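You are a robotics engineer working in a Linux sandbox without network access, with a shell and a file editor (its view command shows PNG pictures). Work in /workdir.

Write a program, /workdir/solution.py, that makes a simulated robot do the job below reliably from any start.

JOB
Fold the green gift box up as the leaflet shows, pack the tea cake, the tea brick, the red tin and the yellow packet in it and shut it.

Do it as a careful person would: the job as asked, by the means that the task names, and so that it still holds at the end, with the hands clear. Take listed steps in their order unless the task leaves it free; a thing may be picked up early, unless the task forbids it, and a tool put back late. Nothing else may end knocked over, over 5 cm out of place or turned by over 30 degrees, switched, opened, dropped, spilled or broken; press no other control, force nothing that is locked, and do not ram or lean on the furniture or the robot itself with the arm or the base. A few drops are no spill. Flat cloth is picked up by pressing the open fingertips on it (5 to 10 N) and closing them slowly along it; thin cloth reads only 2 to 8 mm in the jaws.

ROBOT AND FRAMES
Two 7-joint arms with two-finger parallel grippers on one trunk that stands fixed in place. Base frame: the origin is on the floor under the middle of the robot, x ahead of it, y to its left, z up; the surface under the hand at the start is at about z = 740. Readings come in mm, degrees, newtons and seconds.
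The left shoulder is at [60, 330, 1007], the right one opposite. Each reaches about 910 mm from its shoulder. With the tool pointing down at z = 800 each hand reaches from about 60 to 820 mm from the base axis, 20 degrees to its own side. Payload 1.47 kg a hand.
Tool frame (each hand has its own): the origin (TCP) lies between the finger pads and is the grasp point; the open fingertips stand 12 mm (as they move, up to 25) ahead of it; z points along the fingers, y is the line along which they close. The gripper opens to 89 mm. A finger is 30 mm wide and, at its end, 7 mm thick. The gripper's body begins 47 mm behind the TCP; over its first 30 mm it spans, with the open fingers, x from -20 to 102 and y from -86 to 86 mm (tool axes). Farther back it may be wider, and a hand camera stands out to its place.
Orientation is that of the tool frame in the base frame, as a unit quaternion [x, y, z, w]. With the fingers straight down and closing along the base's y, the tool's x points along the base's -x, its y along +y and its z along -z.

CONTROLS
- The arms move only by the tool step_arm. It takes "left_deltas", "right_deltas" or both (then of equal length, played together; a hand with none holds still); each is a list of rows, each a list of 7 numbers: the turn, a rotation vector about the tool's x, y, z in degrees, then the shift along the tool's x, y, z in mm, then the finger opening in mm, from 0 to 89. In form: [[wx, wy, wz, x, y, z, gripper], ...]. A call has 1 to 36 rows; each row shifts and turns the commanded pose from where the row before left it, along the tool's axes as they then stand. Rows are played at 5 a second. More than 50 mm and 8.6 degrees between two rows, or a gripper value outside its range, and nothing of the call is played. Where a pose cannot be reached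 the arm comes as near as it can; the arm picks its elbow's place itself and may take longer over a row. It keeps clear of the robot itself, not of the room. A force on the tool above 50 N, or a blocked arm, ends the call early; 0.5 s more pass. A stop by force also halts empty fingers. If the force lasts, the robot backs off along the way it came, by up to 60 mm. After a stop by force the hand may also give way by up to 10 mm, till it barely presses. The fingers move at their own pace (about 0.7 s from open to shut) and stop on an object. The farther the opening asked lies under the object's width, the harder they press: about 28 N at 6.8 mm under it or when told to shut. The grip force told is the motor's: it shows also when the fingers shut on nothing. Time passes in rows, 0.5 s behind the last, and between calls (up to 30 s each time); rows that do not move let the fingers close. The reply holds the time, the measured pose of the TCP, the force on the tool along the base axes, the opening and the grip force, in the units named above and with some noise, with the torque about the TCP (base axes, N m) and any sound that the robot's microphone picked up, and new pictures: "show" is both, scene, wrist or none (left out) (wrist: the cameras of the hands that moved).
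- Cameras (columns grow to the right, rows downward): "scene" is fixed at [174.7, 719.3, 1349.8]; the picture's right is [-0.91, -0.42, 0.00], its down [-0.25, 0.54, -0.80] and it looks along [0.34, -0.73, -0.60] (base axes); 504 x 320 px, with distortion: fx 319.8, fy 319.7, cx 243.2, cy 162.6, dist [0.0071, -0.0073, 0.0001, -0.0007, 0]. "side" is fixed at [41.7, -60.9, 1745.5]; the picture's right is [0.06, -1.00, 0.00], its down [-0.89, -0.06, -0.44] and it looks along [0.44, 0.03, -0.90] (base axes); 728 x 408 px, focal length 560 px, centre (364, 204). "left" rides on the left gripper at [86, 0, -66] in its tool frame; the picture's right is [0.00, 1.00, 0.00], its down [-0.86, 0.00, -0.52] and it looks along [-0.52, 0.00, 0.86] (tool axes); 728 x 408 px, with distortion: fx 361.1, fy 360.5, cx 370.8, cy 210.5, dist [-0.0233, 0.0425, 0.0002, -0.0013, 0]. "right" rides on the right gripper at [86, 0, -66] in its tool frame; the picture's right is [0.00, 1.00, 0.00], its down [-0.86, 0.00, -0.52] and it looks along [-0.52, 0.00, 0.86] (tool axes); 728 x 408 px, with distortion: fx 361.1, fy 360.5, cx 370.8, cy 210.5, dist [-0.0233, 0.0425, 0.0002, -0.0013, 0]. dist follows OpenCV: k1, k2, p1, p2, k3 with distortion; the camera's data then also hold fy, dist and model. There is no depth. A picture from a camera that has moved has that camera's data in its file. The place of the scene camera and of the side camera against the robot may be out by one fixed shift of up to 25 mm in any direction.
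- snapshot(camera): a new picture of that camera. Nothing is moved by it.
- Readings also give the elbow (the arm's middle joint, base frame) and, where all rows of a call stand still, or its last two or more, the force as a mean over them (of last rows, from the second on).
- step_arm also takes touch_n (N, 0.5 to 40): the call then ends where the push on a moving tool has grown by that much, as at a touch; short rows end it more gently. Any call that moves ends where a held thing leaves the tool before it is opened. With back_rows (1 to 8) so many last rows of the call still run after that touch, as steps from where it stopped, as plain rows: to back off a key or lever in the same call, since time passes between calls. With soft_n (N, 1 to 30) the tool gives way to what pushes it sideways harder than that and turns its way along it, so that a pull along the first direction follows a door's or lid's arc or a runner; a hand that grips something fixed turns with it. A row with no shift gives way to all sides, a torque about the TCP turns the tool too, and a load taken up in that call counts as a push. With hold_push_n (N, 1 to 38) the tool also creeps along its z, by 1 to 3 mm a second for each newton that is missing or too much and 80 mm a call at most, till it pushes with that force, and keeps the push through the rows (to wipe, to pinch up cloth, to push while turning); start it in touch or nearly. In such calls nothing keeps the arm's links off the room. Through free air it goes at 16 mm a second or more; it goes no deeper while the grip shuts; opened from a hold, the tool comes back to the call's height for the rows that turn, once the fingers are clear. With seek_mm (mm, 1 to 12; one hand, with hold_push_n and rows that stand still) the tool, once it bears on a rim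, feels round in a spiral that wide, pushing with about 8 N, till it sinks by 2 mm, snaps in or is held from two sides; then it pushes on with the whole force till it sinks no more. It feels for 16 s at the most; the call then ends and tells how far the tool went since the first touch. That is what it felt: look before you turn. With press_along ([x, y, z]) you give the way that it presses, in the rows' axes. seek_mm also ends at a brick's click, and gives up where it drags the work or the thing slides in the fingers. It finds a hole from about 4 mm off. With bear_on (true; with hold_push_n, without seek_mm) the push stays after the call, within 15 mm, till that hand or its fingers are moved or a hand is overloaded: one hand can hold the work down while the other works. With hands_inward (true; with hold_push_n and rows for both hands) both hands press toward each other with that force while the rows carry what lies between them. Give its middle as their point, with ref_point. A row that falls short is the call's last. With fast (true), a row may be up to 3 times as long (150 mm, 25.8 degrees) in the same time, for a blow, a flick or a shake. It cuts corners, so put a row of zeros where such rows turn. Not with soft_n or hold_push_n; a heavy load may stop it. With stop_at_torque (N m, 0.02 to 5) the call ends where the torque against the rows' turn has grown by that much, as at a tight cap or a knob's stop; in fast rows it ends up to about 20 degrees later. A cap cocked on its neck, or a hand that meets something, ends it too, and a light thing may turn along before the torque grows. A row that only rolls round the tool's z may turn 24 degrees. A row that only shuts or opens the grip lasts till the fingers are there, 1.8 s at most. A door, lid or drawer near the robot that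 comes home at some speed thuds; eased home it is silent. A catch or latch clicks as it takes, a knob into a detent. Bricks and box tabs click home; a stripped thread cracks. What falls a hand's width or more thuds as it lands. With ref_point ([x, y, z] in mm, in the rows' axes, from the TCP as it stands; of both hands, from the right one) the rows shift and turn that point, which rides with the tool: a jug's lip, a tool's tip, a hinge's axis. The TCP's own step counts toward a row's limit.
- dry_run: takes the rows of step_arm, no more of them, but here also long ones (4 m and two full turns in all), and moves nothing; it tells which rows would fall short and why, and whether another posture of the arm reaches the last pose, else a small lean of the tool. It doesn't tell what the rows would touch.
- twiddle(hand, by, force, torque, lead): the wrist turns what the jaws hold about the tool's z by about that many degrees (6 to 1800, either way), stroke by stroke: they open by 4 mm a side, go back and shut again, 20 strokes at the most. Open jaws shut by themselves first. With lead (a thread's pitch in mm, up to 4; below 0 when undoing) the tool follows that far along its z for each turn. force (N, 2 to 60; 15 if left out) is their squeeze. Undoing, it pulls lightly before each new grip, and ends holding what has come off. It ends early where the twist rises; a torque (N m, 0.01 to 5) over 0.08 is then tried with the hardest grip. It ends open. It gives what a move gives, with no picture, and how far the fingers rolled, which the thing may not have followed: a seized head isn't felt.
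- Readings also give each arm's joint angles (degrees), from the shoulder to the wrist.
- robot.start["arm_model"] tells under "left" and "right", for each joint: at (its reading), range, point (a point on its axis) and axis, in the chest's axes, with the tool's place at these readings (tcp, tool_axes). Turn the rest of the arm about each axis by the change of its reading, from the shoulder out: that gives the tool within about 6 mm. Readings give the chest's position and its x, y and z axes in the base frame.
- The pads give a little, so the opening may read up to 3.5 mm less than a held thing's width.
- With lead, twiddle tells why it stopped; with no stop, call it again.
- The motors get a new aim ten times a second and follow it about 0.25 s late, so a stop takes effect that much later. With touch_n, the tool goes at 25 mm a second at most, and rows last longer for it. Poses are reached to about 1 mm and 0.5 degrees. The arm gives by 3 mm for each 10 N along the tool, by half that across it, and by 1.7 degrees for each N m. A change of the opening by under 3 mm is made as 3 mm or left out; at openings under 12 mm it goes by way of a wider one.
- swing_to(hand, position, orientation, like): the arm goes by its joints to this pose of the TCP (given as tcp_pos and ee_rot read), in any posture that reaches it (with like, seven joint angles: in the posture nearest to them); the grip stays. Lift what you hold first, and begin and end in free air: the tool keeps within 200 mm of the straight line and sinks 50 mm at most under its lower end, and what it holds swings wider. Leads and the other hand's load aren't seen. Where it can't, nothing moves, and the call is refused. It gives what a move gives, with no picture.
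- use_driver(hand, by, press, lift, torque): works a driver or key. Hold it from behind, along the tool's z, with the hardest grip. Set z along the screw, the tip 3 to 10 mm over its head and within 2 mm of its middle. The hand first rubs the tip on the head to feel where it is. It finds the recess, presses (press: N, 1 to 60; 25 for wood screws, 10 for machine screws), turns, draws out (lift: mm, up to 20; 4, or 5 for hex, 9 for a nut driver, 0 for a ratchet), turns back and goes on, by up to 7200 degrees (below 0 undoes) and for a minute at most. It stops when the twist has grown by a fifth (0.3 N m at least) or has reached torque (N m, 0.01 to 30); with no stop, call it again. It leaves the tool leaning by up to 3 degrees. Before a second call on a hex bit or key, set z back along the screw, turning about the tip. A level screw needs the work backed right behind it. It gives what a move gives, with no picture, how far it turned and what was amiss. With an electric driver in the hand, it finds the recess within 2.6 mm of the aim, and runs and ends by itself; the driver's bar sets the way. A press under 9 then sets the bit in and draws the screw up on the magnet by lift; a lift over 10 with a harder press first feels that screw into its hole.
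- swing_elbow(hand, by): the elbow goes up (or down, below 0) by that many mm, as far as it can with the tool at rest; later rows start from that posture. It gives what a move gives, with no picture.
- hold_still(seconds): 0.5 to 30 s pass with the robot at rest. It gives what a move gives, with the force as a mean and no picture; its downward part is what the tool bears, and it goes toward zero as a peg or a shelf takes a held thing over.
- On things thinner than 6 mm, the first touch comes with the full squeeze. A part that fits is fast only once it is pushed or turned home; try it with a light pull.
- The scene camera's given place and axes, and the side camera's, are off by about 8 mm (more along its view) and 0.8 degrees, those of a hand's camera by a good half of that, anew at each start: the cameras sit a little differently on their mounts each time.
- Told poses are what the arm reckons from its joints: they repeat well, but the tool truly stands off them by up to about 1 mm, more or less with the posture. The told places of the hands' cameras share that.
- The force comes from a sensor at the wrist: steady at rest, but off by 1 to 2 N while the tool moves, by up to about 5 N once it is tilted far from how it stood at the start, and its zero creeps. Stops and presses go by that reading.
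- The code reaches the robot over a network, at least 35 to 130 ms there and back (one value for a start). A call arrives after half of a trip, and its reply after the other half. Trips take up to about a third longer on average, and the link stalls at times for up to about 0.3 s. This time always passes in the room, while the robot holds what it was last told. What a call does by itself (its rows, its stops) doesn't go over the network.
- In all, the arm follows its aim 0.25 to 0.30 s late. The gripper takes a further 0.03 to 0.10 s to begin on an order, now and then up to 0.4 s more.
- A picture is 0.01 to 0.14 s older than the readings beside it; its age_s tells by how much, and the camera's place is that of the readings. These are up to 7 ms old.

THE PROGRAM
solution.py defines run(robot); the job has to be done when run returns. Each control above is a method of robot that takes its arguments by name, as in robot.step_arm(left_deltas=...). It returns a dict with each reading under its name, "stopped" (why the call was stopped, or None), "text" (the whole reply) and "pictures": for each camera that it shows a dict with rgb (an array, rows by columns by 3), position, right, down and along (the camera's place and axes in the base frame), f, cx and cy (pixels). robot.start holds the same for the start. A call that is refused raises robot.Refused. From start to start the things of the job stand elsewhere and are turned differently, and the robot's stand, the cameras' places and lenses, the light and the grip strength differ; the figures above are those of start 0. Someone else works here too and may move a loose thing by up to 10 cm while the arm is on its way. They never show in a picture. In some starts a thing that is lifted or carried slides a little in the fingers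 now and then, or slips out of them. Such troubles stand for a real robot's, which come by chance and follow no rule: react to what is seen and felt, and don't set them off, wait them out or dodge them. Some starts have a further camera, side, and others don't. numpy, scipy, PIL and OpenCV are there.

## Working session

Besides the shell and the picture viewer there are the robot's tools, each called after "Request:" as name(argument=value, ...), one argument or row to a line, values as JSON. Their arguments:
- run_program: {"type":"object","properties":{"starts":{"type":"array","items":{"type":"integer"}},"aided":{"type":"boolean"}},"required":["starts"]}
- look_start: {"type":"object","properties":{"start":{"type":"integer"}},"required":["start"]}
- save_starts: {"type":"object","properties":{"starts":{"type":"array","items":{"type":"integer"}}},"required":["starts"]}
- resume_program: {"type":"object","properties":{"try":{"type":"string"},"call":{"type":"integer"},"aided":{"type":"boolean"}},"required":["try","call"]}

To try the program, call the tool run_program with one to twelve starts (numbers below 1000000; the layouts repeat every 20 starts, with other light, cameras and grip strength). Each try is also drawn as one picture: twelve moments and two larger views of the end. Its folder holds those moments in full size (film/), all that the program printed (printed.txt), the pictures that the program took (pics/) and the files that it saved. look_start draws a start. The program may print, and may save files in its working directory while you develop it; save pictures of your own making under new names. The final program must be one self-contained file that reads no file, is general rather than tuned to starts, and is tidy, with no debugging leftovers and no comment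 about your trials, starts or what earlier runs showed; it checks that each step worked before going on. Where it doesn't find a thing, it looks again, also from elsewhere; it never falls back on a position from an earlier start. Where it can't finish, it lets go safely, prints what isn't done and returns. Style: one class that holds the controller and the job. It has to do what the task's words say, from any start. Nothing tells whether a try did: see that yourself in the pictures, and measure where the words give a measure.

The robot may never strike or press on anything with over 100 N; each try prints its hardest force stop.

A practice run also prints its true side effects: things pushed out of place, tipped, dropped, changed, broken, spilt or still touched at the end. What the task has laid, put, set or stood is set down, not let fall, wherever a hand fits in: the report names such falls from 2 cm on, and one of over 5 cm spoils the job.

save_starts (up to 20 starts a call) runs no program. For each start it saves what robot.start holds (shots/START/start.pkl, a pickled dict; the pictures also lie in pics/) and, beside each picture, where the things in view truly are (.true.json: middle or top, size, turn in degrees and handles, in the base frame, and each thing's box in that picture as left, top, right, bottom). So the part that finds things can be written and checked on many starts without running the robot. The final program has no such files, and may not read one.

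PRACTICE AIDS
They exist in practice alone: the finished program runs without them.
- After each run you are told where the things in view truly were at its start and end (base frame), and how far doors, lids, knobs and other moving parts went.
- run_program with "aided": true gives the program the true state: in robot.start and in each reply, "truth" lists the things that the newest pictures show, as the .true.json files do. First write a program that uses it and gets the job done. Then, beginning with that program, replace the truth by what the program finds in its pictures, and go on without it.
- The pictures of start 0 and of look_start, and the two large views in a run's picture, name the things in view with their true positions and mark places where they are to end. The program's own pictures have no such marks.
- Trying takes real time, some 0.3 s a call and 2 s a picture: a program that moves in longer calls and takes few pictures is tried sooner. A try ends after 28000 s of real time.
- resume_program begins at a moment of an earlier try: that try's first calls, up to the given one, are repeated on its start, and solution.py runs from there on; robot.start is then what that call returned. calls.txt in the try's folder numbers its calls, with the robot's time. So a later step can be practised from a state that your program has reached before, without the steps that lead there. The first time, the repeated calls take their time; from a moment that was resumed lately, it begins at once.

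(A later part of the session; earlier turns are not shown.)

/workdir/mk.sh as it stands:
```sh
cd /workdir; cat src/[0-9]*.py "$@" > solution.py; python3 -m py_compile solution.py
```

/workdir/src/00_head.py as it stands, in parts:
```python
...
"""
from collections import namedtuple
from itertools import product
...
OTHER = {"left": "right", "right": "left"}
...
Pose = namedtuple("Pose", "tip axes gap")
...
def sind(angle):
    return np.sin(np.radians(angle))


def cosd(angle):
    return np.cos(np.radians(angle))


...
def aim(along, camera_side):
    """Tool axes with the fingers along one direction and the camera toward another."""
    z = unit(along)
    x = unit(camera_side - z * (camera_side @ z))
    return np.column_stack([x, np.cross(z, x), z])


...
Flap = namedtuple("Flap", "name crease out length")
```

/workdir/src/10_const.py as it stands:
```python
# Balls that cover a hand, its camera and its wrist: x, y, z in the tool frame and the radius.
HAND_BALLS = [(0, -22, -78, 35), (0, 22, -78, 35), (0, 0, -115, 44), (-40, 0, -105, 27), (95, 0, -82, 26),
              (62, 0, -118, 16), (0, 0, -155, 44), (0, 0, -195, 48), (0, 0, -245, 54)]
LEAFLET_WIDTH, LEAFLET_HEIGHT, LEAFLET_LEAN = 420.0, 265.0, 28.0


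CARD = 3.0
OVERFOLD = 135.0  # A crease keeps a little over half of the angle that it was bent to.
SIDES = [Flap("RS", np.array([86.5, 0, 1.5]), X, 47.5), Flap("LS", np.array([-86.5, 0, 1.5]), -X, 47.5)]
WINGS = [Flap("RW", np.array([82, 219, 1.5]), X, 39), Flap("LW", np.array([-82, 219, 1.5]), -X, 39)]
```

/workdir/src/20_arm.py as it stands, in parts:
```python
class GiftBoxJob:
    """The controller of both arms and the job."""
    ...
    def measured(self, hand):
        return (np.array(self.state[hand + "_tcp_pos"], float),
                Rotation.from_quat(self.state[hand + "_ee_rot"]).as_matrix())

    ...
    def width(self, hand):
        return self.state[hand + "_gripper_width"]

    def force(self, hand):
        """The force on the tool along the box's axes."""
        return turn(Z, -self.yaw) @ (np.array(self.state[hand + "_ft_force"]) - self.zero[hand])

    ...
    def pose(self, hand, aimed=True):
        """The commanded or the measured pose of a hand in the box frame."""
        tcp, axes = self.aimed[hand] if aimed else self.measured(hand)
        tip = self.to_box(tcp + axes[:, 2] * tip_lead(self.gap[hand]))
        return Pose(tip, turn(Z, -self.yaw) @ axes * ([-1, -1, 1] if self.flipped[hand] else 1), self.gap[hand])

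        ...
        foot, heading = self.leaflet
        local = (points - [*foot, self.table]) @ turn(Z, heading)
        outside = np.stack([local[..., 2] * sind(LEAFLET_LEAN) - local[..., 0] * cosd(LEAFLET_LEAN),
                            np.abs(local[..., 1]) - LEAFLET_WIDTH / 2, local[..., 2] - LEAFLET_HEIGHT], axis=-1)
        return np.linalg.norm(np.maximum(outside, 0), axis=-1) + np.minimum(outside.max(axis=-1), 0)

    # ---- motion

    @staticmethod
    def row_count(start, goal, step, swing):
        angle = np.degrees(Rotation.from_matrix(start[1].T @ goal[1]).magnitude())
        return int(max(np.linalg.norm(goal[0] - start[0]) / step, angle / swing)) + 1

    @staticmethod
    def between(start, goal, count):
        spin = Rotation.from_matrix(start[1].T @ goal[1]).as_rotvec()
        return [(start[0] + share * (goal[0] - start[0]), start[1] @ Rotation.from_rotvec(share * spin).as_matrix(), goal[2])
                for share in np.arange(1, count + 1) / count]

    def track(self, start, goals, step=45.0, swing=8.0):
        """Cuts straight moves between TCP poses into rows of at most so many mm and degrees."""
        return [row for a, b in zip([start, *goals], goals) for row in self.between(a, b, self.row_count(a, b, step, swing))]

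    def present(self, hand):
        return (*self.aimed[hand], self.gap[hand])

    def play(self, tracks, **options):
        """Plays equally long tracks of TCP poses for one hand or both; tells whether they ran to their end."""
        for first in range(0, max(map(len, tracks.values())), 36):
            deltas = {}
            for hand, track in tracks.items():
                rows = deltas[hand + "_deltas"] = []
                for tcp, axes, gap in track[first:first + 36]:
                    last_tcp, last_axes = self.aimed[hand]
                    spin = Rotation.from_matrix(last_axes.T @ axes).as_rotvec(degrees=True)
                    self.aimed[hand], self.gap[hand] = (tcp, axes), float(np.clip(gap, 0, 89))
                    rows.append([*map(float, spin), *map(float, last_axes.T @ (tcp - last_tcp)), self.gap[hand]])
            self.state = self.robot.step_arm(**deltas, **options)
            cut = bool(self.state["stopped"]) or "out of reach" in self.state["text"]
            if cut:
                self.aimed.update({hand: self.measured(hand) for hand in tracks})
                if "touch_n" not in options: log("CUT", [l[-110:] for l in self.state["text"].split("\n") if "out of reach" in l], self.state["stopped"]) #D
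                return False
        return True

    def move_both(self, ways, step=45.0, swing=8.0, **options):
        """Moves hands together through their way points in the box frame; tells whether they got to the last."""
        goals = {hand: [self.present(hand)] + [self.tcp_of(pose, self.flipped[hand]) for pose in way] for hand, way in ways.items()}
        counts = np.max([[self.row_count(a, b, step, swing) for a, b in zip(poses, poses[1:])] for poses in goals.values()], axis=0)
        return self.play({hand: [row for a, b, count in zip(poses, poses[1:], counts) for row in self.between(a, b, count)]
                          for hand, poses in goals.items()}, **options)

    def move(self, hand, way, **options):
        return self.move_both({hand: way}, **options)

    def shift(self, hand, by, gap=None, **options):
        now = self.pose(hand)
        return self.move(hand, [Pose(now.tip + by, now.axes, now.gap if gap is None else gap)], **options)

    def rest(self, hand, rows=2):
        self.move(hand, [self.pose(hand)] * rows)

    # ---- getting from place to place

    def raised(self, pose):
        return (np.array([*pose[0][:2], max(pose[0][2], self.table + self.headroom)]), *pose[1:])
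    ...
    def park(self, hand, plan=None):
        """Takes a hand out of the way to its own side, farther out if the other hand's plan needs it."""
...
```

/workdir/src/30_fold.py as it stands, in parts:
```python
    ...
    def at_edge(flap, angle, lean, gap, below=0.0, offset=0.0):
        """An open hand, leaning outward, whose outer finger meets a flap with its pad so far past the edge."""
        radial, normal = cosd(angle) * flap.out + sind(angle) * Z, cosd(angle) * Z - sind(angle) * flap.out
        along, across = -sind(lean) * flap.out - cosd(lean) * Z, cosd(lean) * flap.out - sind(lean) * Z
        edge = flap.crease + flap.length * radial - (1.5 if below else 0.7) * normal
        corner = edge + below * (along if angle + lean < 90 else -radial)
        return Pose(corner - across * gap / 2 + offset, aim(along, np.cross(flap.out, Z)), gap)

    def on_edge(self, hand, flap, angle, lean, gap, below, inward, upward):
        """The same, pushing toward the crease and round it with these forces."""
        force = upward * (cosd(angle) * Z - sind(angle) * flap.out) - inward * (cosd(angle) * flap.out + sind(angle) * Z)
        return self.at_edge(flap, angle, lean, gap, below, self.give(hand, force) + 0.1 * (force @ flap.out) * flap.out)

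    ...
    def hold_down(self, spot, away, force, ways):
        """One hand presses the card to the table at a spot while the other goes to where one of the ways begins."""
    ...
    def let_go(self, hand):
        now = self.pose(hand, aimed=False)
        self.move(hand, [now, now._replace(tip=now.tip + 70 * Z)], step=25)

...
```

View /workdir/runs/030_start0/film.png

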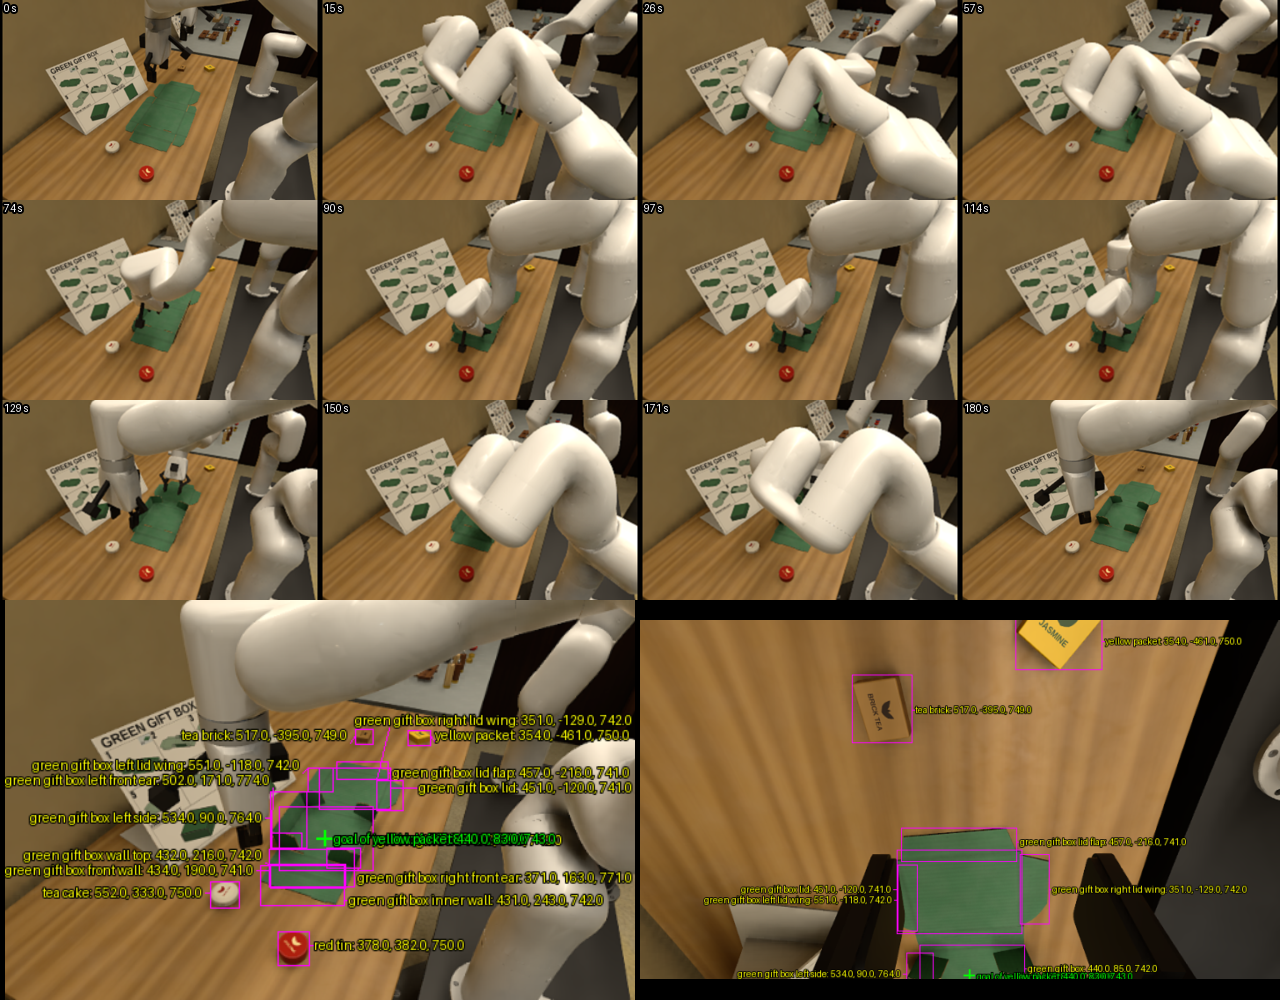

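```bash
cd /workdir && python3 - <<'EOF'
s=open('src/20_arm.py').read()
a=s.index("    def play(self"); b=s.index("    def move_both(self")
s=s[:a]+'''    def play(self, tracks, carrying=False, **options):
        """Plays equally long tracks of TCP poses for one hand or both; tells whether they ran to their end."""
        first, slips = 0, 0
        while first < max(map(len, tracks.values())):
            deltas = {}
            for hand, track in tracks.items():
                rows = deltas[hand + "_deltas"] = []
                for goal in track[first:first + 36]:
                    last = self.aimed[hand]
                    spin = Rotation.from_matrix(last[1].T @ goal[1]).as_rotvec(degrees=True)
                    shift = last[1].T @ (goal[0] - last[0])
                    spin, shift = spin / max(1, np.linalg.norm(spin) / 8.5), shift / max(1, np.linalg.norm(shift) / 49)
                    self.aimed[hand] = last[0] + last[1] @ shift, last[1] @ Rotation.from_rotvec(spin, degrees=True).as_matrix()
                    self.gap[hand] = float(np.clip(goal[2], 0, 89))
                    rows.append([*map(float, spin), *map(float, shift), self.gap[hand]])
            self.state = self.robot.step_arm(**deltas, **options)
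            stop = self.state["stopped"] or ""
            if not stop and "out of reach" not in self.state["text"]:
                first += 36
                continue
            self.aimed.update({hand: self.measured(hand) for hand in tracks})
            if "touch_n" not in options: log("CUT", [l[-110:] for l in self.state["text"].split("\\n") if "out of reach" in l], self.state["stopped"]) #D
            # Card that a finger merely lets go of counts as a lost thing too, which is no reason to stop.
            row = re.search(r"row (\\d+)", stop)
            if carrying or "left the tool" not in stop or slips > 5:
                return False
            first, slips = first + (max(int(row[1]) - 1, 0) if row else len(rows) - 1), slips + 1
        return True

'''+s[b:]
open('src/20_arm.py','w').write(s)
s=open('src/00_head.py').read()
s=s.replace("from collections import namedtuple","import re\nfrom collections import namedtuple")
open('src/00_head.py','w').write(s)
s=open('src/30_fold.py').read()
s=s.replace("""        self.move(hand, [now, now._replace(tip=now.tip + 70 * Z)], step=25)""","""        self.move(hand, [now, Pose(now.tip + 70 * Z, now.axes, now.gap + 4)], step=25)""")
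s+='''
    @staticmethod
    def rolling(wall, bend):
        """The inner finger pushes the inner wall while the outer one stays outside the front wall.

        wall is the front wall's angle, bend that of each of the two creases along its top.
        """
        def way(angle):
            return sind(angle) * Z - cosd(angle) * Y

        angle = wall + 2 * bend
        pad = FRONT.crease + 47.1 * way(wall) + 6.7 * way(wall + bend) + 33 * way(angle) + 4.5 * way(angle - 90) - 3 * (Y + Z)
        gap = 44 if bend < 55 else pad[1] - FRONT.crease[1] + CARD / 2
        return Pose(pad - gap / 2 * Y, aim(-Z, -X), gap)

    def fold_front(self):
        gap = 56
        lift = [(angle, lean, gap, 0, push, up) for angle, lean, push, up in
                ((0, 3.7, 12, -2), (4, -1, 12, 1), (10, -2, 12, 2), (20, 0, 10, 2), (32, 5, 8, 2), (45, 10, 7, 2))]
        bend = [(angle, 10, 40, 10, push, 2) for angle, push in ((20, 1), (32, 3), (45, 3), (60, 2), (75, 0))]
        push = [self.rolling(wall, 0) for wall in (40, 50, 60, 70, 80, 90)]
        roll = [self.rolling(90, angle) for angle in (12, 24, 35, 45, 52, 58, 64, 70, 76, 82, 87, 90)]
        outline = [self.at_edge(FRONT, 0, 6, gap, 0, 50 * Z - 15 * Y)] + [self.at_edge(FRONT, *step[:4]) for step in lift] + push + roll
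        hand, _ = self.hold_down(np.array([0, 45, CARD]), Y, 32, [outline])
        names = ['FW', 'WT', 'IW', 'RS', 'LS', 'RFE', 'LFE'] #D
        self.move(hand, [self.at_edge(FRONT, 0, 6, gap, 0, -7 * Y + up * Z) for up in (4, 4, -1.5, -1.5)])
        self.move(hand, [self.at_edge(FRONT, 0, 6, gap, 0, -1.5 * Z), self.on_edge(hand, FRONT, 0, 6, gap, 0, 12, -5)], step=4)
        self.rep('preload', [hand], names) #D
        self.move(hand, [self.on_edge(hand, FRONT, *step) for step in lift], step=5, swing=4)
        self.rep('first', [hand], names) #D
        self.move(hand, [self.on_edge(hand, FRONT, 30, 8, gap, 0, 2, 0), self.at_edge(FRONT, 22, 6, gap, 0, -14 * Y), self.at_edge(FRONT, *bend[0][:4], -12 * Y)], step=10)
        self.move(hand, [self.on_edge(hand, FRONT, *step) for step in bend], step=10)
        self.rep('second', [hand], names) #D
        outside = push[0]._replace(tip=push[0].tip - 25 * Y - 8 * Z)
        self.move(hand, [self.at_edge(FRONT, 50, 10, 40, 10), self.at_edge(FRONT, 45, 5, 44, 10, 45 * Z), outside._replace(tip=outside.tip + 60 * Z), outside], step=25)
        self.rep('outside', [hand], names) #D
        self.move(hand, push, step=10)
        self.rep('up', [hand], names) #D
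        for i in range(0, 12, 2): #D
            self.move(hand, roll[i:i + 2], step=4)
            self.rep('roll', [hand], names) #D
        self.shift(hand, 0, gap=0)
        self.rest(hand, 4)
        self.rep('clamp', [hand], names) #D
        print(self.state['text'][-300:]) #D
        self.shift(hand, 0, gap=30)
        self.rep('open', [hand], names) #D
        self.shift(hand, 70 * Z)
        self.let_go(OTHER[hand])
'''
open('src/30_fold.py','w').write(s)
open('src/10_const.py','a').write('''FRONT = Flap("FW", np.array([0, -81.6, 1.5]), -Y, 100)
TUCK = Flap("FLAP", np.array([0, 281.5, 1.5]), Y, 39.5)

''')
EOF
cat > src/90_dev.py <<'EOF'

    def rep(self, m, hands, names): #D
        snd = [l for l in self.state.get('text', '').split('\n') if 'sound' in l or 'click' in l] #D
        a = see(self, quiet=True, cams=('side', *hands) if len(names) > 3 else ('side',)) #D
        print(m, *[f"{h[0]} {self.pose(h, False).tip} F{self.force(h)} g{self.width(h)}" for h in hands], *[f"{n}={a[n]:.0f}" for n in names if n in a], *(['box %.0f %.0f %.0f %.0f %.0f' % a['box']] if 'box' in a else []), *snd) #D
EOF
cat > w/e16.py <<'EOF'

def run(robot):
    b=GiftBoxJob(robot); see(b,setbox=True)
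    b.fold_front()
    b.park('left'); b.park('right'); see(b)
EOF
sh mk.sh w/e16.py
```

```text
(no output)
```

Request:
resume_program(
  try="030_start0",
  call=72,
  aided=true,
)

```text
start 0: the program ran to its end; ended at 238 s after 57 calls; force stops 0; side effects: none; picture: runs/031_start0/film.png
truly, at the start (base frame, mm): green gift box middle [443.0, 84.0, 741.0], turned -177.0 degrees; tea cake middle [552.0, 333.0, 750.0], turned -88.0 degrees; green gift box inside top [444.0, 83.0, 743.0], turned -177.0 degrees; tea brick middle [517.0, -395.0, 749.0], turned 95.0 degrees; red tin middle [378.0, 382.0, 750.0], turned 154.0 degrees; yellow packet middle [354.0, -461.0, 750.0], turned 141.0 degrees; green gift box front wall middle [438.0, 189.0, 741.0], turned to -0.0 degrees (shut 90.0, open 0.0); green gift box wall top middle [437.0, 216.0, 741.0], turned to -0.0 degrees (shut 90.0, open 0.0); green gift box inner wall middle [436.0, 243.0, 741.0], turned to 0.0 degrees (shut 90.0, open 0.0); green gift box right front ear middle [328.0, 186.0, 741.0], turned to -0.0 degrees (shut 90.0, open 0.0); green gift box lid middle [453.0, -121.0, 741.0], turned to 0.0 degrees (shut 90.0, open 0.0); green gift box lid flap middle [458.0, -216.0, 741.0], turned to 0.0 degrees (shut 90.0, open 0.0); green gift box left front ear middle [548.0, 197.0, 741.0], turned to -0.0 degrees (shut 90.0, open 0.0); green gift box right lid wing middle [354.0, -129.0, 741.0], turned to 0.0 degrees (shut 90.0, open 0.0); green gift box right side middle [333.0, 79.0, 741.0], turned to 0.0 degrees (shut 90.0, open 0.0); green gift box left lid wing middle [554.0, -119.0, 741.0], turned to 0.0 degrees (shut 90.0, open 0.0)
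truly, at the end (base frame, mm): green gift box middle [439.0, 84.0, 741.0], turned -177.0 degrees; tea cake middle [552.0, 333.0, 750.0], turned -88.0 degrees; green gift box inside top [439.0, 82.0, 743.0], turned -177.0 degrees; tea brick middle [517.0, -395.0, 749.0], turned 95.0 degrees; red tin middle [378.0, 382.0, 750.0], turned 154.0 degrees; yellow packet middle [354.0, -461.0, 750.0], turned 141.0 degrees; green gift box inner wall middle [430.0, 242.0, 742.0], turned to -0.0 degrees (shut 90.0, open 0.0); green gift box wall top middle [431.0, 216.0, 742.0], turned to -0.3 degrees (shut 90.0, open 0.0); green gift box lid flap middle [457.0, -216.0, 742.0], turned to 0.0 degrees (shut 90.0, open 0.0); green gift box left front ear middle [502.0, 170.0, 774.0], turned to 81.4 degrees (shut 90.0, open 0.0); green gift box front wall middle [433.0, 189.0, 742.0], turned to 0.6 degrees (shut 90.0, open 0.0); green gift box right front ear middle [371.0, 162.0, 771.0], turned to 82.6 degrees (shut 90.0, open 0.0); green gift box lid middle [452.0, -121.0, 742.0], turned to -0.3 degrees (shut 90.0, open 0.0); green gift box right lid wing middle [352.0, -130.0, 742.0], turned to 0.1 degrees (shut 90.0, open 0.0); green gift box left lid wing middle [552.0, -118.0, 742.0], turned to 0.1 degrees (shut 90.0, open 0.0); green gift box left side middle [534.0, 89.0, 764.0], turned to 69.8 degrees (shut 90.0, open 0.0)
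truly, parts that move: green gift box front wall turns from 90 (shut) to 0 (open) degrees: -0 at the start, -0.1 to 0.7 on the way, 0.6 at the end; green gift box wall top turns from 90 (shut) to 0 (open) degrees: -0 at the start, -0.3 to 0.8 on the way, -0.3 at the end; green gift box inner wall turns from 90 (shut) to 0 (open) degrees: 0 at the start, 0 to 0 on the way, -0 at the end; green gift box right front ear turns from 90 (shut) to 0 (open) degrees: -0 at the start, -6.8 to 141.2 on the way, 82.6 at the end; green gift box lid turns from 90 (shut) to 0 (open) degrees: 0 at the start, -0.3 to 0.5 on the way, -0.3 at the end; green gift box lid flap turns from 90 (shut) to 0 (open) degrees: 0 at the start, 0 to 0 on the way, 0 at the end; green gift box left front ear turns from 90 (shut) to 0 (open) degrees: -0 at the start, -0 to 140.5 on the way, 81.4 at the end; green gift box right lid wing turns from 90 (shut) to 0 (open) degrees: 0 at the start, 0 to 0.1 on the way, 0.1 at the end
SEE  LFE=81.5 LS=69.8 RFE=82.7 box=(440.0, 85.0, 742.0, -177.0, 0)
pair 27 ('right', 24, 25, 38, (2, 0))
holding r [ 2.1 44.7  9.2] F[ 1.4 -1.  30.5] g62.8 box 440 85 741 -177 0
preload l [  -0.6 -150.4    3.5] F[-0.6 -8.   4.6] g58.0 FW=-0 WT=1 IW=-0 RS=77 LS=70 RFE=83 LFE=82 box 440 84 741 -177 0
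first l [   1.3 -121.4   75.3] F[ 0.1 -0.  -0.1] g56.4 FW=1 WT=-0 IW=-0 RS=77 LS=70 RFE=83 LFE=82 box 439 84 741 -177 0
second l [ -0.2 -85.9  92. ] F[ 0.1 -0.1  0. ] g40.4 FW=1 WT=-0 IW=-0 RS=77 LS=70 RFE=83 LFE=82 box 439 84 741 -177 0
outside l [  -0.2 -201.1   43.2] F[-0.2 -0.3 -0.2] g44.4 FW=1 WT=-0 IW=-0 RS=77 LS=70 RFE=83 LFE=82 box 440 84 741 -177 0
up l [   0.3 -110.4   86.1] F[ 0.1 -0.1 -0.3] g44.4 FW=1 WT=-0 IW=-0 RS=77 LS=70 RFE=83 LFE=82 box 440 84 741 -177 0
roll l [  0.1 -82.   77.3] F[-0.2  0.  -0.3] g44.4 FW=1 WT=-0 IW=-0 RS=77 LS=70 RFE=83 LFE=82 box 440 84 741 -177 0
roll l [ -0.2 -68.6  55.8] F[-0.2  0.  -0.2] g44.4 FW=1 WT=-0 IW=-0 RS=77 LS=70 RFE=83 LFE=82 box 440 84 741 -177 0
roll l [  0.3 -65.2  39.3] F[-0.  -0.1 -0.5] g35.2 FW=1 WT=-0 IW=-0 RS=77 LS=70 RFE=83 LFE=82 box 440 84 741 -177 0
roll l [  0.2 -68.5  26.4] F[-0.2  0.1 -0.3] g29.2 FW=1 WT=-0 IW=-0 RS=77 LS=70 RFE=83 LFE=81 box 440 84 741 -177 0
roll l [  0.1 -73.5  16.8] F[-0.2  0.1 -0.5] g18.4 FW=1 WT=-0 IW=-0 RS=77 LS=70 RFE=83 LFE=81 box 440 84 741 -177 0
roll l [  0.4 -78.   13.3] F[ 0.2 -0.  -0.5] g10.0 FW=1 WT=-0 IW=-0 RS=77 LS=70 RFE=83 LFE=81 box 440 84 741 -177 0
clamp l [  0.3 -78.   13.3] F[-0.1 -0.1 -0.4] g0.0 FW=1 WT=-0 IW=-0 RS=77 LS=70 RFE=83 LFE=81 box 440 84 741 -177 0
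62.4
right_finger_force: 10.9
right_joint angles: [32.1, 24.4, 7.8, 126.0, 64.9, 23.3, 65.8]
right_elbow: [198.9, -234.9, 1251.9]
left joints allow a turn about the tool's z of: [250.0, -150.0]
chest position: [-0.5, 0.0, 1007.0]
chest axes: [[1.0, 0.0, 0.0005], [0.0, 1.0, 0.0], [-0.0005, 0.0, 1.0]]
open l [  0.3 -78.2  13.2] F[-0.2 -0.4 -0.4] g30.0 FW=1 WT=-0 IW=-0 RS=77 LS=70 RFE=83 LFE=81 box 440 84 741 -177 0
SEE  LFE=81.4 LS=69.8 RFE=82.6 box=(439.0, 84.0, 741.0, -177.0, 0)
```

```bash
cd /workdir && sed -n 70,100p runs/031_start0/calls.txt | tr '\n' ';'; ls runs/031_start0/pics | head -20 | tr '\n' ' '
```

```text
70 177.3 s step_arm;71 179.8 s swing_to;72 179.9 s snapshot;73 180.0 s snapshot;74 183.5 s swing_to;75 185.9 s step_arm;76 187.0 s step_arm;77 190.0 s step_arm;78 190.1 s snapshot;79 192.1 s swing_to;80 193.8 s step_arm;81 195.4 s step_arm;82 196.9 s step_arm;83 197.0 s snapshot;84 197.1 s snapshot;85 201.6 s step_arm;86 201.6 s snapshot;87 201.7 s snapshot;88 204.1 s step_arm;89 207.6 s step_arm;90 207.7 s snapshot;91 207.8 s snapshot;92 210.5 s step_arm;93 210.6 s snapshot;94 210.7 s snapshot;95 214.0 s step_arm;96 214.1 s snapshot;97 214.1 s snapshot;98 216.4 s step_arm;99 216.5 s snapshot;100 216.6 s snapshot;093_side.json 093_side.png 094_side.json 094_side.png 100_side.json 100_side.png 105_side.json 105_side.png 106_left.json 106_left.png 109_side.json 109_side.png 110_left.json 110_left.png 113_side.json 113_side.png 114_left.json 114_left.png 116_side.json 116_side.png 
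```

```bash
cd /workdir && cat > w/e17.py <<'EOF'

def run(robot):
    b=GiftBoxJob(robot); see(b,setbox=True)
    hand='left'; gap=56; b.gap[hand]=56
    if b.pose(hand).axes[0,0]>0: b.flipped[hand]=True
    names=['FW']
    b.move(hand, [b.at_edge(FRONT, 0, 6, gap, 0, -7 * Y + up * Z) for up in (4, 4, -1.5, -1.5)])
    b.rep('down',[hand],names)
    b.move(hand, [b.at_edge(FRONT, 0, 6, gap, 0, -1.5 * Z), b.on_edge(hand, FRONT, 0, 6, gap, 0, 16, -5)], step=4)
    b.rep('pre',[hand],names); robot.snapshot(camera='left')
    for st in ((0,3.7,16,-2),(0.5,3.5,16,0),(1,3,16,1),(2,2,16,1),(3,1,16,1),(4,0,16,1),(6,-1,16,2),(10,-2,16,2),(15,-2,16,2)):
        b.move(hand,[b.on_edge(hand,FRONT,st[0],st[1],gap,0,st[2],st[3])]*2)
        b.rep(str(st),[hand],names); print('   ',b.ang['FW'],b.ang['WT'],b.ang['IW'])
EOF
sh mk.sh w/e17.py
```

```text
(no output)
```

Request:
resume_program(
  try="031_start0",
  call=80,
  aided=true,
)

```text
start 0: the program ran to its end; ended at 208 s after 24 calls; force stops 0; side effects: gift box is still touched; gift box inner is still touched; picture: runs/032_start0/film.png
truly, at the start (base frame, mm): green gift box middle [443.0, 84.0, 741.0], turned -177.0 degrees; tea cake middle [552.0, 333.0, 750.0], turned -88.0 degrees; green gift box inside top [444.0, 83.0, 743.0], turned -177.0 degrees; tea brick middle [517.0, -395.0, 749.0], turned 95.0 degrees; red tin middle [378.0, 382.0, 750.0], turned 154.0 degrees; yellow packet middle [354.0, -461.0, 750.0], turned 141.0 degrees; green gift box front wall middle [438.0, 189.0, 741.0], turned to -0.0 degrees (shut 90.0, open 0.0); green gift box wall top middle [437.0, 216.0, 741.0], turned to -0.0 degrees (shut 90.0, open 0.0); green gift box inner wall middle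 [436.0, 243.0, 741.0], turned to 0.0 degrees (shut 90.0, open 0.0); green gift box right front ear middle [328.0, 186.0, 741.0], turned to -0.0 degrees (shut 90.0, open 0.0); green gift box lid middle [453.0, -121.0, 741.0], turned to 0.0 degrees (shut 90.0, open 0.0); green gift box lid flap middle [458.0, -216.0, 741.0], turned to 0.0 degrees (shut 90.0, open 0.0); green gift box left front ear middle [548.0, 197.0, 741.0], turned to -0.0 degrees (shut 90.0, open 0.0); green gift box right lid wing middle [354.0, -129.0, 741.0], turned to 0.0 degrees (shut 90.0, open 0.0); green gift box right side middle [333.0, 79.0, 741.0], turned to 0.0 degrees (shut 90.0, open 0.0); green gift box left lid wing middle [554.0, -119.0, 741.0], turned to 0.0 degrees (shut 90.0, open 0.0)
truly, at the end (base frame, mm): green gift box middle [440.0, 82.0, 741.0], turned -176.0 degrees; tea cake middle [552.0, 333.0, 750.0], turned -88.0 degrees; green gift box inside top [440.0, 80.0, 743.0], turned -176.0 degrees; red tin middle [378.0, 382.0, 750.0], turned 154.0 degrees; yellow packet middle [354.0, -461.0, 750.0], turned 141.0 degrees; green gift box inner wall middle [430.0, 238.0, 759.0], turned to 8.6 degrees (shut 90.0, open 0.0); green gift box wall top middle [431.0, 213.0, 748.0], turned to 9.2 degrees (shut 90.0, open 0.0); green gift box back wall middle [446.0, -23.0, 741.0], turned to 0.3 degrees (shut 90.0, open 0.0); green gift box front wall middle [433.0, 187.0, 744.0], turned to 6.9 degrees (shut 90.0, open 0.0); green gift box right back ear middle [379.0, -4.0, 770.0], turned to 81.5 degrees (shut 90.0, open 0.0); green gift box left back ear middle [515.0, 5.0, 772.0], turned to 81.8 degrees (shut 90.0, open 0.0); green gift box left front ear middle [502.0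, 169.0, 774.0], turned to 81.4 degrees (shut 90.0, open 0.0); green gift box right front ear middle [371.0, 160.0, 771.0], turned to 82.7 degrees (shut 90.0, open 0.0); green gift box right side middle [348.0, 76.0, 764.0], turned to 76.7 degrees (shut 90.0, open 0.0); green gift box left side middle [534.0, 88.0, 764.0], turned to 69.8 degrees (shut 90.0, open 0.0); green gift box lid middle [453.0, -123.0, 742.0], turned to -0.3 degrees (shut 90.0, open 0.0)
truly, parts that move: green gift box front wall turns from 90 (shut) to 0 (open) degrees: -0 at the start, -0 to 6.9 on the way, 6.9 at the end; green gift box wall top turns from 90 (shut) to 0 (open) degrees: -0 at the start, -0 to 9.2 on the way, 9.2 at the end; green gift box inner wall turns from 90 (shut) to 0 (open) degrees: 0 at the start, 0 to 8.6 on the way, 8.6 at the end; green gift box right front ear turns from 90 (shut) to 0 (open) degrees: -0 at the start, -0 to 82.7 on the way, 82.7 at the end; green gift box lid turns from 90 (shut) to 0 (open) degrees: 0 at the start, -0.3 to 0 on the way, -0.3 at the end; green gift box lid flap turns from 90 (shut) to 0 (open) degrees: 0 at the start, 0 to 0 on the way, 0 at the end; green gift box left front ear turns from 90 (shut) to 0 (open) degrees: -0 at the start, -0 to 81.5 on the way, 81.4 at the end; green gift box right lid wing turns from 90 (shut) to 0 (open) degrees: 0 at the start, 0 to 0.1 on the way, 0.1 at the end
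SEE  LBE=81.8 LFE=81.5 LS=69.8 RBE=81.6 RFE=82.7 RS=76.7 box=(440.0, 84.0, 741.0, -177.0, 0)
down l [  -0.6 -161.     3.7] F[ 1.3 -0.3  5. ] g56.4 FW=-0 box 440 84 741 -177 0
pre l [  -0.6 -150.5    3.2] F[ -1.8 -12.6   3. ] g58.8 FW=-0 box 440 84 741 -177 0
(0, 3.7, 16, -2) l [  -0.  -149.7    2.1] F[ -1.2 -11.7  -0.1] g58.4 FW=0 box 439 83 741 -176 0
    0.0 0.7 0.2
(0.5, 3.5, 16, 0) l [   0.2 -149.1    3.4] F[ -1.  -12.   -0.2] g58.4 FW=1 box 439 83 741 -176 0
    0.6 0.7 0.2
(1, 3, 16, 1) l [  -0.  -148.9    3.8] F[ -0.1 -11.4  -0.2] g58.4 FW=1 box 439 83 741 -176 0
    1.0 0.7 0.5
(2, 2, 16, 1) l [   0.2 -149.     5. ] F[  0.  -10.8   0. ] g58.4 FW=1 box 440 82 741 -176 0
    1.2 1.4 1.2
(3, 1, 16, 1) l [  -0.2 -148.5    6.3] F[  0.  -11.1   0.5] g58.4 FW=2 box 440 82 741 -176 0
    1.5 2.2 2.0
(4, 0, 16, 1) l [   0.  -148.4    8. ] F[ -0.7 -10.    0.3] g58.0 FW=2 box 440 82 741 -176 0
    2.0 2.9 2.6
(6, -1, 16, 2) l [  -0.3 -147.9   11. ] F[  0.2 -10.2   0.9] g58.0 FW=3 box 440 82 741 -176 0
    2.7 4.3 4.0
(10, -2, 16, 2) l [  -0.2 -146.6   17.1] F[-0.6 -8.7  1.3] g58.0 FW=4 box 440 82 741 -176 0
    4.1 7.0 6.6
(15, -2, 16, 2) l [  -0.2 -144.2   24.9] F[-1.1 -9.   1.5] g58.0 FW=7 box 440 82 741 -176 0
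    6.9 9.2 8.6
```

```bash
cd /workdir && python3 - <<'EOF'
s=open('src/30_fold.py').read()
s=s.replace("""((0, 3.7, 12, -2), (4, -1, 12, 1), (10, -2, 12, 2), (20, 0, 10, 2), (32, 5, 8, 2), (45, 10, 7, 2))]""",
"""((0, 3.7, 16, -2), (1, 3, 16, 0), (2, 2, 16, 0), (4, 1, 16, 0), (10, 0, 16, 0), (20, 2, 16, 0), (32, 6, 16, 0), (45, 10, 16, 0))]""")
s=s.replace("self.on_edge(hand, FRONT, 0, 6, gap, 0, 12, -5)","self.on_edge(hand, FRONT, 0, 6, gap, 0, 16, -5)")
s=s.replace("""        self.move(hand, [self.on_edge(hand, FRONT, *step) for step in lift], step=5, swing=4)
""","""        self.move(hand, [self.on_edge(hand, FRONT, *step) for step in lift[:4]], step=1, swing=4)
        self.rep('first', [hand], names) #D
        self.move(hand, [self.on_edge(hand, FRONT, *step) for step in lift[4:]], step=5, swing=4)
""")
s=s.replace("bend = [(angle, 10, 40, 10, push, 2) for angle, push in ((20, 1), (32, 3), (45, 3), (60, 2), (75, 0))]","bend = [(angle, 10, 40, 14, push, 2) for angle, push in ((22, 1), (32, 3), (45, 3), (60, 2), (75, 0))]")
s=s.replace("push = [self.rolling(wall, 0) for wall in (40, 50, 60, 70, 80, 90)]","push = [self.rolling(wall, bend) for wall, bend in ((32, 8), (45, 10), (60, 12), (70, 14), (80, 16), (90, 20))]")
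s=s.replace("(12, 24, 35, 45, 52, 58, 64, 70, 76, 82, 87, 90)","(25, 32, 38, 45, 52, 58, 64, 70, 76, 82, 87, 90)")
open('src/30_fold.py','w').write(s)
EOF
sh mk.sh w/e16.py
```

```text
(no output)
```

Request:
resume_program(
  try="030_start0",
  call=72,
  aided=true,
)

```text
start 0: the program ran to its end; ended at 240 s after 60 calls; force stops 0; side effects: none; picture: runs/033_start0/film.png
truly, at the start (base frame, mm): green gift box middle [443.0, 84.0, 741.0], turned -177.0 degrees; tea cake middle [552.0, 333.0, 750.0], turned -88.0 degrees; green gift box inside top [444.0, 83.0, 743.0], turned -177.0 degrees; tea brick middle [517.0, -395.0, 749.0], turned 95.0 degrees; red tin middle [378.0, 382.0, 750.0], turned 154.0 degrees; yellow packet middle [354.0, -461.0, 750.0], turned 141.0 degrees; green gift box front wall middle [438.0, 189.0, 741.0], turned to -0.0 degrees (shut 90.0, open 0.0); green gift box wall top middle [437.0, 216.0, 741.0], turned to -0.0 degrees (shut 90.0, open 0.0); green gift box inner wall middle [436.0, 243.0, 741.0], turned to 0.0 degrees (shut 90.0, open 0.0); green gift box right front ear middle [328.0, 186.0, 741.0], turned to -0.0 degrees (shut 90.0, open 0.0); green gift box lid middle [453.0, -121.0, 741.0], turned to 0.0 degrees (shut 90.0, open 0.0); green gift box lid flap middle [458.0, -216.0, 741.0], turned to 0.0 degrees (shut 90.0, open 0.0); green gift box left front ear middle [548.0, 197.0, 741.0], turned to -0.0 degrees (shut 90.0, open 0.0); green gift box right lid wing middle [354.0, -129.0, 741.0], turned to 0.0 degrees (shut 90.0, open 0.0); green gift box right side middle [333.0, 79.0, 741.0], turned to 0.0 degrees (shut 90.0, open 0.0); green gift box left lid wing middle [554.0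, -119.0, 741.0], turned to 0.0 degrees (shut 90.0, open 0.0)
truly, at the end (base frame, mm): green gift box middle [440.0, 83.0, 741.0], turned -176.0 degrees; tea cake middle [552.0, 333.0, 750.0], turned -88.0 degrees; green gift box inside top [440.0, 81.0, 743.0], turned -176.0 degrees; tea brick middle [517.0, -395.0, 749.0], turned 95.0 degrees; red tin middle [378.0, 382.0, 750.0], turned 154.0 degrees; yellow packet middle [354.0, -461.0, 750.0], turned 141.0 degrees; green gift box inner wall middle [430.0, 241.0, 742.0], turned to -0.6 degrees (shut 90.0, open 0.0); green gift box wall top middle [432.0, 215.0, 742.0], turned to -0.6 degrees (shut 90.0, open 0.0); green gift box lid flap middle [459.0, -217.0, 742.0], turned to 0.0 degrees (shut 90.0, open 0.0); green gift box left front ear middle [502.0, 169.0, 774.0], turned to 81.4 degrees (shut 90.0, open 0.0); green gift box front wall middle [433.0, 188.0, 742.0], turned to 0.7 degrees (shut 90.0, open 0.0); green gift box right front ear middle [371.0, 161.0, 771.0], turned to 82.6 degrees (shut 90.0, open 0.0); green gift box right lid wing middle [353.0, -131.0, 742.0], turned to 0.1 degrees (shut 90.0, open 0.0); green gift box lid middle [453.0, -122.0, 742.0], turned to -0.4 degrees (shut 90.0, open 0.0); green gift box left lid wing middle [553.0, -119.0, 742.0], turned to 0.1 degrees (shut 90.0, open 0.0); green gift box left side middle [534.0, 89.0, 764.0], turned to 69.8 degrees (shut 90.0, open 0.0)
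truly, parts that move: green gift box front wall turns from 90 (shut) to 0 (open) degrees: -0 at the start, -0 to 1.7 on the way, 0.7 at the end; green gift box wall top turns from 90 (shut) to 0 (open) degrees: -0 at the start, -0.7 to 2.8 on the way, -0.6 at the end; green gift box inner wall turns from 90 (shut) to 0 (open) degrees: 0 at the start, -0.6 to 2.5 on the way, -0.6 at the end; green gift box right front ear turns from 90 (shut) to 0 (open) degrees: -0 at the start, -0 to 82.7 on the way, 82.6 at the end; green gift box lid turns from 90 (shut) to 0 (open) degrees: 0 at the start, -0.4 to 0 on the way, -0.4 at the end; green gift box lid flap turns from 90 (shut) to 0 (open) degrees: 0 at the start, 0 to 0 on the way, 0 at the end; green gift box left front ear turns from 90 (shut) to 0 (open) degrees: -0 at the start, -0 to 81.5 on the way, 81.4 at the end; green gift box right lid wing turns from 90 (shut) to 0 (open) degrees: 0 at the start, 0 to 0.1 on the way, 0.1 at the end
SEE  LFE=81.5 LS=69.8 RFE=82.7 box=(440.0, 85.0, 742.0, -177.0, 0)
pair 27 ('right', 24, 25, 38, (2, 0))
holding r [ 2.1 44.4  9.4] F[ 2.  -1.5 30.6] g62.0 box 440 84 741 -177 0
preload l [  -0.3 -149.6    3.3] F[ -2.1 -12.1   2.7] g58.4 FW=-0 WT=1 IW=-0 RS=77 LS=70 RFE=83 LFE=82 box 440 84 741 -177 0
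first l [   0.5 -148.1    7.8] F[-0.8 -9.9  0.4] g58.0 FW=2 WT=3 IW=2 RS=77 LS=70 RFE=83 LFE=82 box 440 83 741 -176 0
first l [   2.4 -118.2   72.2] F[0.1 0.1 0. ] g56.4 FW=1 WT=-1 IW=-1 RS=77 LS=70 RFE=83 LFE=81 box 440 83 741 -176 0
second l [ -0.2 -85.7  87.8] F[ 0.1 -0.   0.1] g40.4 FW=1 WT=-1 IW=-1 RS=77 LS=70 RFE=83 LFE=81 box 440 83 741 -176 0
outside l [  -0.  -202.7   41. ] F[-0.  -0.1 -0.1] g44.4 FW=1 WT=-1 IW=-1 RS=77 LS=70 RFE=83 LFE=81 box 440 83 741 -176 0
up l [  0.1 -86.4  79.9] F[ 0.2 -0.3 -0.1] g44.4 FW=1 WT=-1 IW=-1 RS=77 LS=70 RFE=83 LFE=81 box 440 83 741 -176 0
roll l [ -0.2 -75.6  69.8] F[-0.  -0.4 -0.1] g44.4 FW=1 WT=-1 IW=-1 RS=77 LS=70 RFE=83 LFE=81 box 440 83 741 -176 0
roll l [ -0.1 -69.   54.2] F[-0.1 -0.1  0. ] g44.4 FW=1 WT=-1 IW=-1 RS=77 LS=70 RFE=83 LFE=81 box 440 83 741 -176 0
roll l [ -0.2 -66.   38.4] F[-0.  -0.2  0.1] g35.2 FW=1 WT=-1 IW=-1 RS=77 LS=70 RFE=83 LFE=81 box 440 83 741 -176 0
roll l [  0.  -68.5  24.7] F[-0.  -0.4 -0.1] g29.2 FW=1 WT=-1 IW=-1 RS=77 LS=70 RFE=83 LFE=81 box 440 83 741 -176 0
roll l [ -0.2 -74.6  15.9] F[-0.2 -0.2  0. ] g18.4 FW=1 WT=-1 IW=-1 RS=77 LS=70 RFE=83 LFE=81 box 440 83 741 -176 0
roll l [  0.4 -78.8  12. ] F[-0.1 -0.2 -0.1] g10.4 FW=1 WT=-1 IW=-1 RS=77 LS=70 RFE=83 LFE=81 box 440 83 741 -176 0
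clamp l [ -0.1 -78.9  12. ] F[-0.  -0.2 -0.1] g0.0 FW=1 WT=-1 IW=-1 RS=77 LS=70 RFE=83 LFE=81 box 440 83 741 -176 0
62.4
right_finger_force: 10.1
right_joint angles: [31.6, 24.4, 8.0, 126.1, 65.0, 23.4, 65.9]
right_elbow: [200.0, -235.0, 1252.1]
left joints allow a turn about the tool's z of: [250.0, -150.0]
chest position: [-0.6, 0.0, 1007.0]
chest axes: [[1.0, 0.0, 0.0005], [0.0, 1.0, 0.0], [-0.0005, 0.0, 1.0]]
open l [  0.1 -78.5  11.9] F[-0.  -0.3  0. ] g30.0 FW=1 WT=-1 IW=-1 RS=77 LS=70 RFE=83 LFE=81 box 440 83 741 -176 0
SEE  LFE=81.4 LS=69.8 RFE=82.6 box=(440.0, 83.0, 741.0, -176.0, 0)
```

```bash
cd /workdir && cat > w/e17.py <<'EOF'

def run(robot):
    b=GiftBoxJob(robot); see(b,setbox=True)
    hand='left'; gap=56; b.gap[hand]=56
    if b.pose(hand).axes[0,0]>0: b.flipped[hand]=True
    b.move(hand, [b.at_edge(FRONT, 0, 6, gap, 0, -7 * Y + up * Z) for up in (4, 4, -1.5, -1.5)])
    b.move(hand, [b.at_edge(FRONT, 0, 6, gap, 0, -1.5 * Z), b.on_edge(hand, FRONT, 0, 6, gap, 0, 16, -5)], step=4)
    for st in ((0,3.7,16,-2),(2,2,16,0),(4,1,16,0),(7,0,16,0),(10,0,16,0),(13,0,16,0),(16,1,16,0),(19,2,16,0),(22,3,16,0),(25,4,16,0),(28,5,16,0),(32,6,16,0),(36,7,16,0),(40,8,16,0),(45,10,16,0)):
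        b.move(hand,[b.on_edge(hand,FRONT,st[0],st[1],gap,0,st[2],st[3])]*2,step=2)
        a=see(b,quiet=True,cams=('left',)); p=b.pose(hand,False); tip=p.tip-np.abs(p.axes[1,1])*Y*b.width(hand)/2-sind(st[1])*28*Z
        A=np.cumsum([b.ang[k] for k in ('FW','WT','IW')]); e=np.array([-81.6-cosd(A)@[47.1,6.7,46.1],1.5+sind(A)@[47.1,6.7,46.1]])
        print(st[:2],'tip',tip[1:],'edge',e,'F',b.force(hand)[1:],[b.ang[k] for k in ('FW','WT','IW')],b.ang['box'][1])
EOF
sh mk.sh w/e17.py
```

```text
(no output)
```

Request:
resume_program(
  try="031_start0",
  call=80,
  aided=true,
)

```text
start 0: the program ran to its end; ended at 221 s after 33 calls; force stops 0; side effects: gift box is still touched; picture: runs/034_start0/film.png
truly, at the start (base frame, mm): green gift box middle [443.0, 84.0, 741.0], turned -177.0 degrees; tea cake middle [552.0, 333.0, 750.0], turned -88.0 degrees; green gift box inside top [444.0, 83.0, 743.0], turned -177.0 degrees; tea brick middle [517.0, -395.0, 749.0], turned 95.0 degrees; red tin middle [378.0, 382.0, 750.0], turned 154.0 degrees; yellow packet middle [354.0, -461.0, 750.0], turned 141.0 degrees; green gift box front wall middle [438.0, 189.0, 741.0], turned to -0.0 degrees (shut 90.0, open 0.0); green gift box wall top middle [437.0, 216.0, 741.0], turned to -0.0 degrees (shut 90.0, open 0.0); green gift box inner wall middle [436.0, 243.0, 741.0], turned to 0.0 degrees (shut 90.0, open 0.0); green gift box right front ear middle [328.0, 186.0, 741.0], turned to -0.0 degrees (shut 90.0, open 0.0); green gift box lid middle [453.0, -121.0, 741.0], turned to 0.0 degrees (shut 90.0, open 0.0); green gift box lid flap middle [458.0, -216.0, 741.0], turned to 0.0 degrees (shut 90.0, open 0.0); green gift box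 left front ear middle [548.0, 197.0, 741.0], turned to -0.0 degrees (shut 90.0, open 0.0); green gift box right lid wing middle [354.0, -129.0, 741.0], turned to 0.0 degrees (shut 90.0, open 0.0); green gift box right side middle [333.0, 79.0, 741.0], turned to 0.0 degrees (shut 90.0, open 0.0); green gift box left lid wing middle [554.0, -119.0, 741.0], turned to 0.0 degrees (shut 90.0, open 0.0)
truly, at the end (base frame, mm): green gift box middle [440.0, 83.0, 741.0], turned -176.0 degrees; tea cake middle [552.0, 333.0, 750.0], turned -88.0 degrees; green gift box inside top [440.0, 81.0, 743.0], turned -176.0 degrees; red tin middle [378.0, 382.0, 750.0], turned 154.0 degrees; yellow packet middle [354.0, -461.0, 750.0], turned 141.0 degrees; green gift box back wall middle [446.0, -22.0, 741.0], turned to 0.3 degrees (shut 90.0, open 0.0); green gift box right back ear middle [379.0, -4.0, 770.0], turned to 81.5 degrees (shut 90.0, open 0.0); green gift box left back ear middle [515.0, 5.0, 772.0], turned to 81.8 degrees (shut 90.0, open 0.0); green gift box wall top middle [431.0, 214.0, 742.0], turned to -0.6 degrees (shut 90.0, open 0.0); green gift box front wall middle [433.0, 188.0, 742.0], turned to 0.7 degrees (shut 90.0, open 0.0); green gift box right front ear middle [371.0, 160.0, 771.0], turned to 82.7 degrees (shut 90.0, open 0.0); green gift box inner wall middle [430.0, 241.0, 742.0], turned to -0.6 degrees (shut 90.0, open 0.0); green gift box left front ear middle [502.0, 169.0, 774.0], turned to 81.5 degrees (shut 90.0, open 0.0); green gift box right side middle [348.0, 77.0, 764.0], turned to 76.7 degrees (shut 90.0, open 0.0); green gift box left side middle [534.0, 89.0, 764.0], turned to 69.8 degrees (shut 90.0, open 0.0); green gift box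 lid middle [453.0, -122.0, 742.0], turned to -0.3 degrees (shut 90.0, open 0.0)
truly, parts that move: green gift box front wall turns from 90 (shut) to 0 (open) degrees: -0 at the start, -0 to 13.6 on the way, 0.7 at the end; green gift box wall top turns from 90 (shut) to 0 (open) degrees: -0 at the start, -0.6 to 11.8 on the way, -0.6 at the end; green gift box inner wall turns from 90 (shut) to 0 (open) degrees: 0 at the start, -0.6 to 10.7 on the way, -0.6 at the end; green gift box right front ear turns from 90 (shut) to 0 (open) degrees: -0 at the start, -0 to 82.7 on the way, 82.7 at the end; green gift box lid turns from 90 (shut) to 0 (open) degrees: 0 at the start, -0.3 to 0 on the way, -0.3 at the end; green gift box lid flap turns from 90 (shut) to 0 (open) degrees: 0 at the start, 0 to 0 on the way, 0 at the end; green gift box left front ear turns from 90 (shut) to 0 (open) degrees: -0 at the start, -0 to 81.5 on the way, 81.5 at the end; green gift box right lid wing turns from 90 (shut) to 0 (open) degrees: 0 at the start, 0 to 0 on the way, 0 at the end
SEE  LBE=81.8 LFE=81.5 LS=69.8 RBE=81.6 RFE=82.7 RS=76.7 box=(440.0, 84.0, 741.0, -177.0, 0)
(0, 3.7) tip [-179.8    0.3] edge [-181.5    2.1] F [-12.5   1. ] [-0.0, 0.6, -0.0] 84.0
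(2, 2) tip [-179.     3.8] edge [-181.4    5.7] F [-11.2   0. ] [1.2, 1.3, 1.1] 83.0
(4, 1) tip [-178.5    7.3] edge [-181.1    9.3] F [-11.8   0.6] [1.6, 3.0, 2.8] 83.0
(7, 0) tip [-177.1   13.2] edge [-180.1   15.5] F [-10.7   1.1] [2.6, 5.7, 5.4] 83.0
(10, 0) tip [-175.9   18.3] edge [-179.    20.3] F [-10.2   1.2] [4.1, 7.1, 6.7] 83.0
(13, 0) tip [-174.7   23.3] edge [-177.7   25.3] F [-9.8  1.5] [5.9, 8.3, 7.8] 83.0
(16, 1) tip [-173.1   27.8] edge [-176.    30.2] F [-8.6  1.2] [7.7, 9.6, 8.9] 83.0
(19, 2) tip [-170.9   32.6] edge [-174.3   34.5] F [-7.4  1.4] [9.5, 10.6, 9.7] 83.0
(22, 3) tip [-169.5   37.2] edge [-172.5   39. ] F [-6.4  0.8] [11.9, 11.1, 10.1] 83.0
(25, 4) tip [-167.1   41.6] edge [-170.7   42.6] F [-5.1  0.4] [13.6, 11.8, 10.7] 82.0
(28, 5) tip [-162.    45.2] edge [-181.5    1.7] F [ 0.1 -0.2] [0.7, -0.6, -0.6] 82.0
(32, 6) tip [-159.2   51.2] edge [-181.5    1.7] F [-0.2  0. ] [0.7, -0.6, -0.6] 83.0
(36, 7) tip [-156.    55.7] edge [-181.5    1.7] F [ 0.1 -0.2] [0.7, -0.6, -0.6] 83.0
(40, 8) tip [-151.6   61.1] edge [-181.5    1.7] F [-0.  -0.2] [0.7, -0.6, -0.6] 83.0
(45, 10) tip [-146.8   66.7] edge [-181.5    1.7] F [-0.1  0. ] [0.7, -0.6, -0.6] 83.0
```

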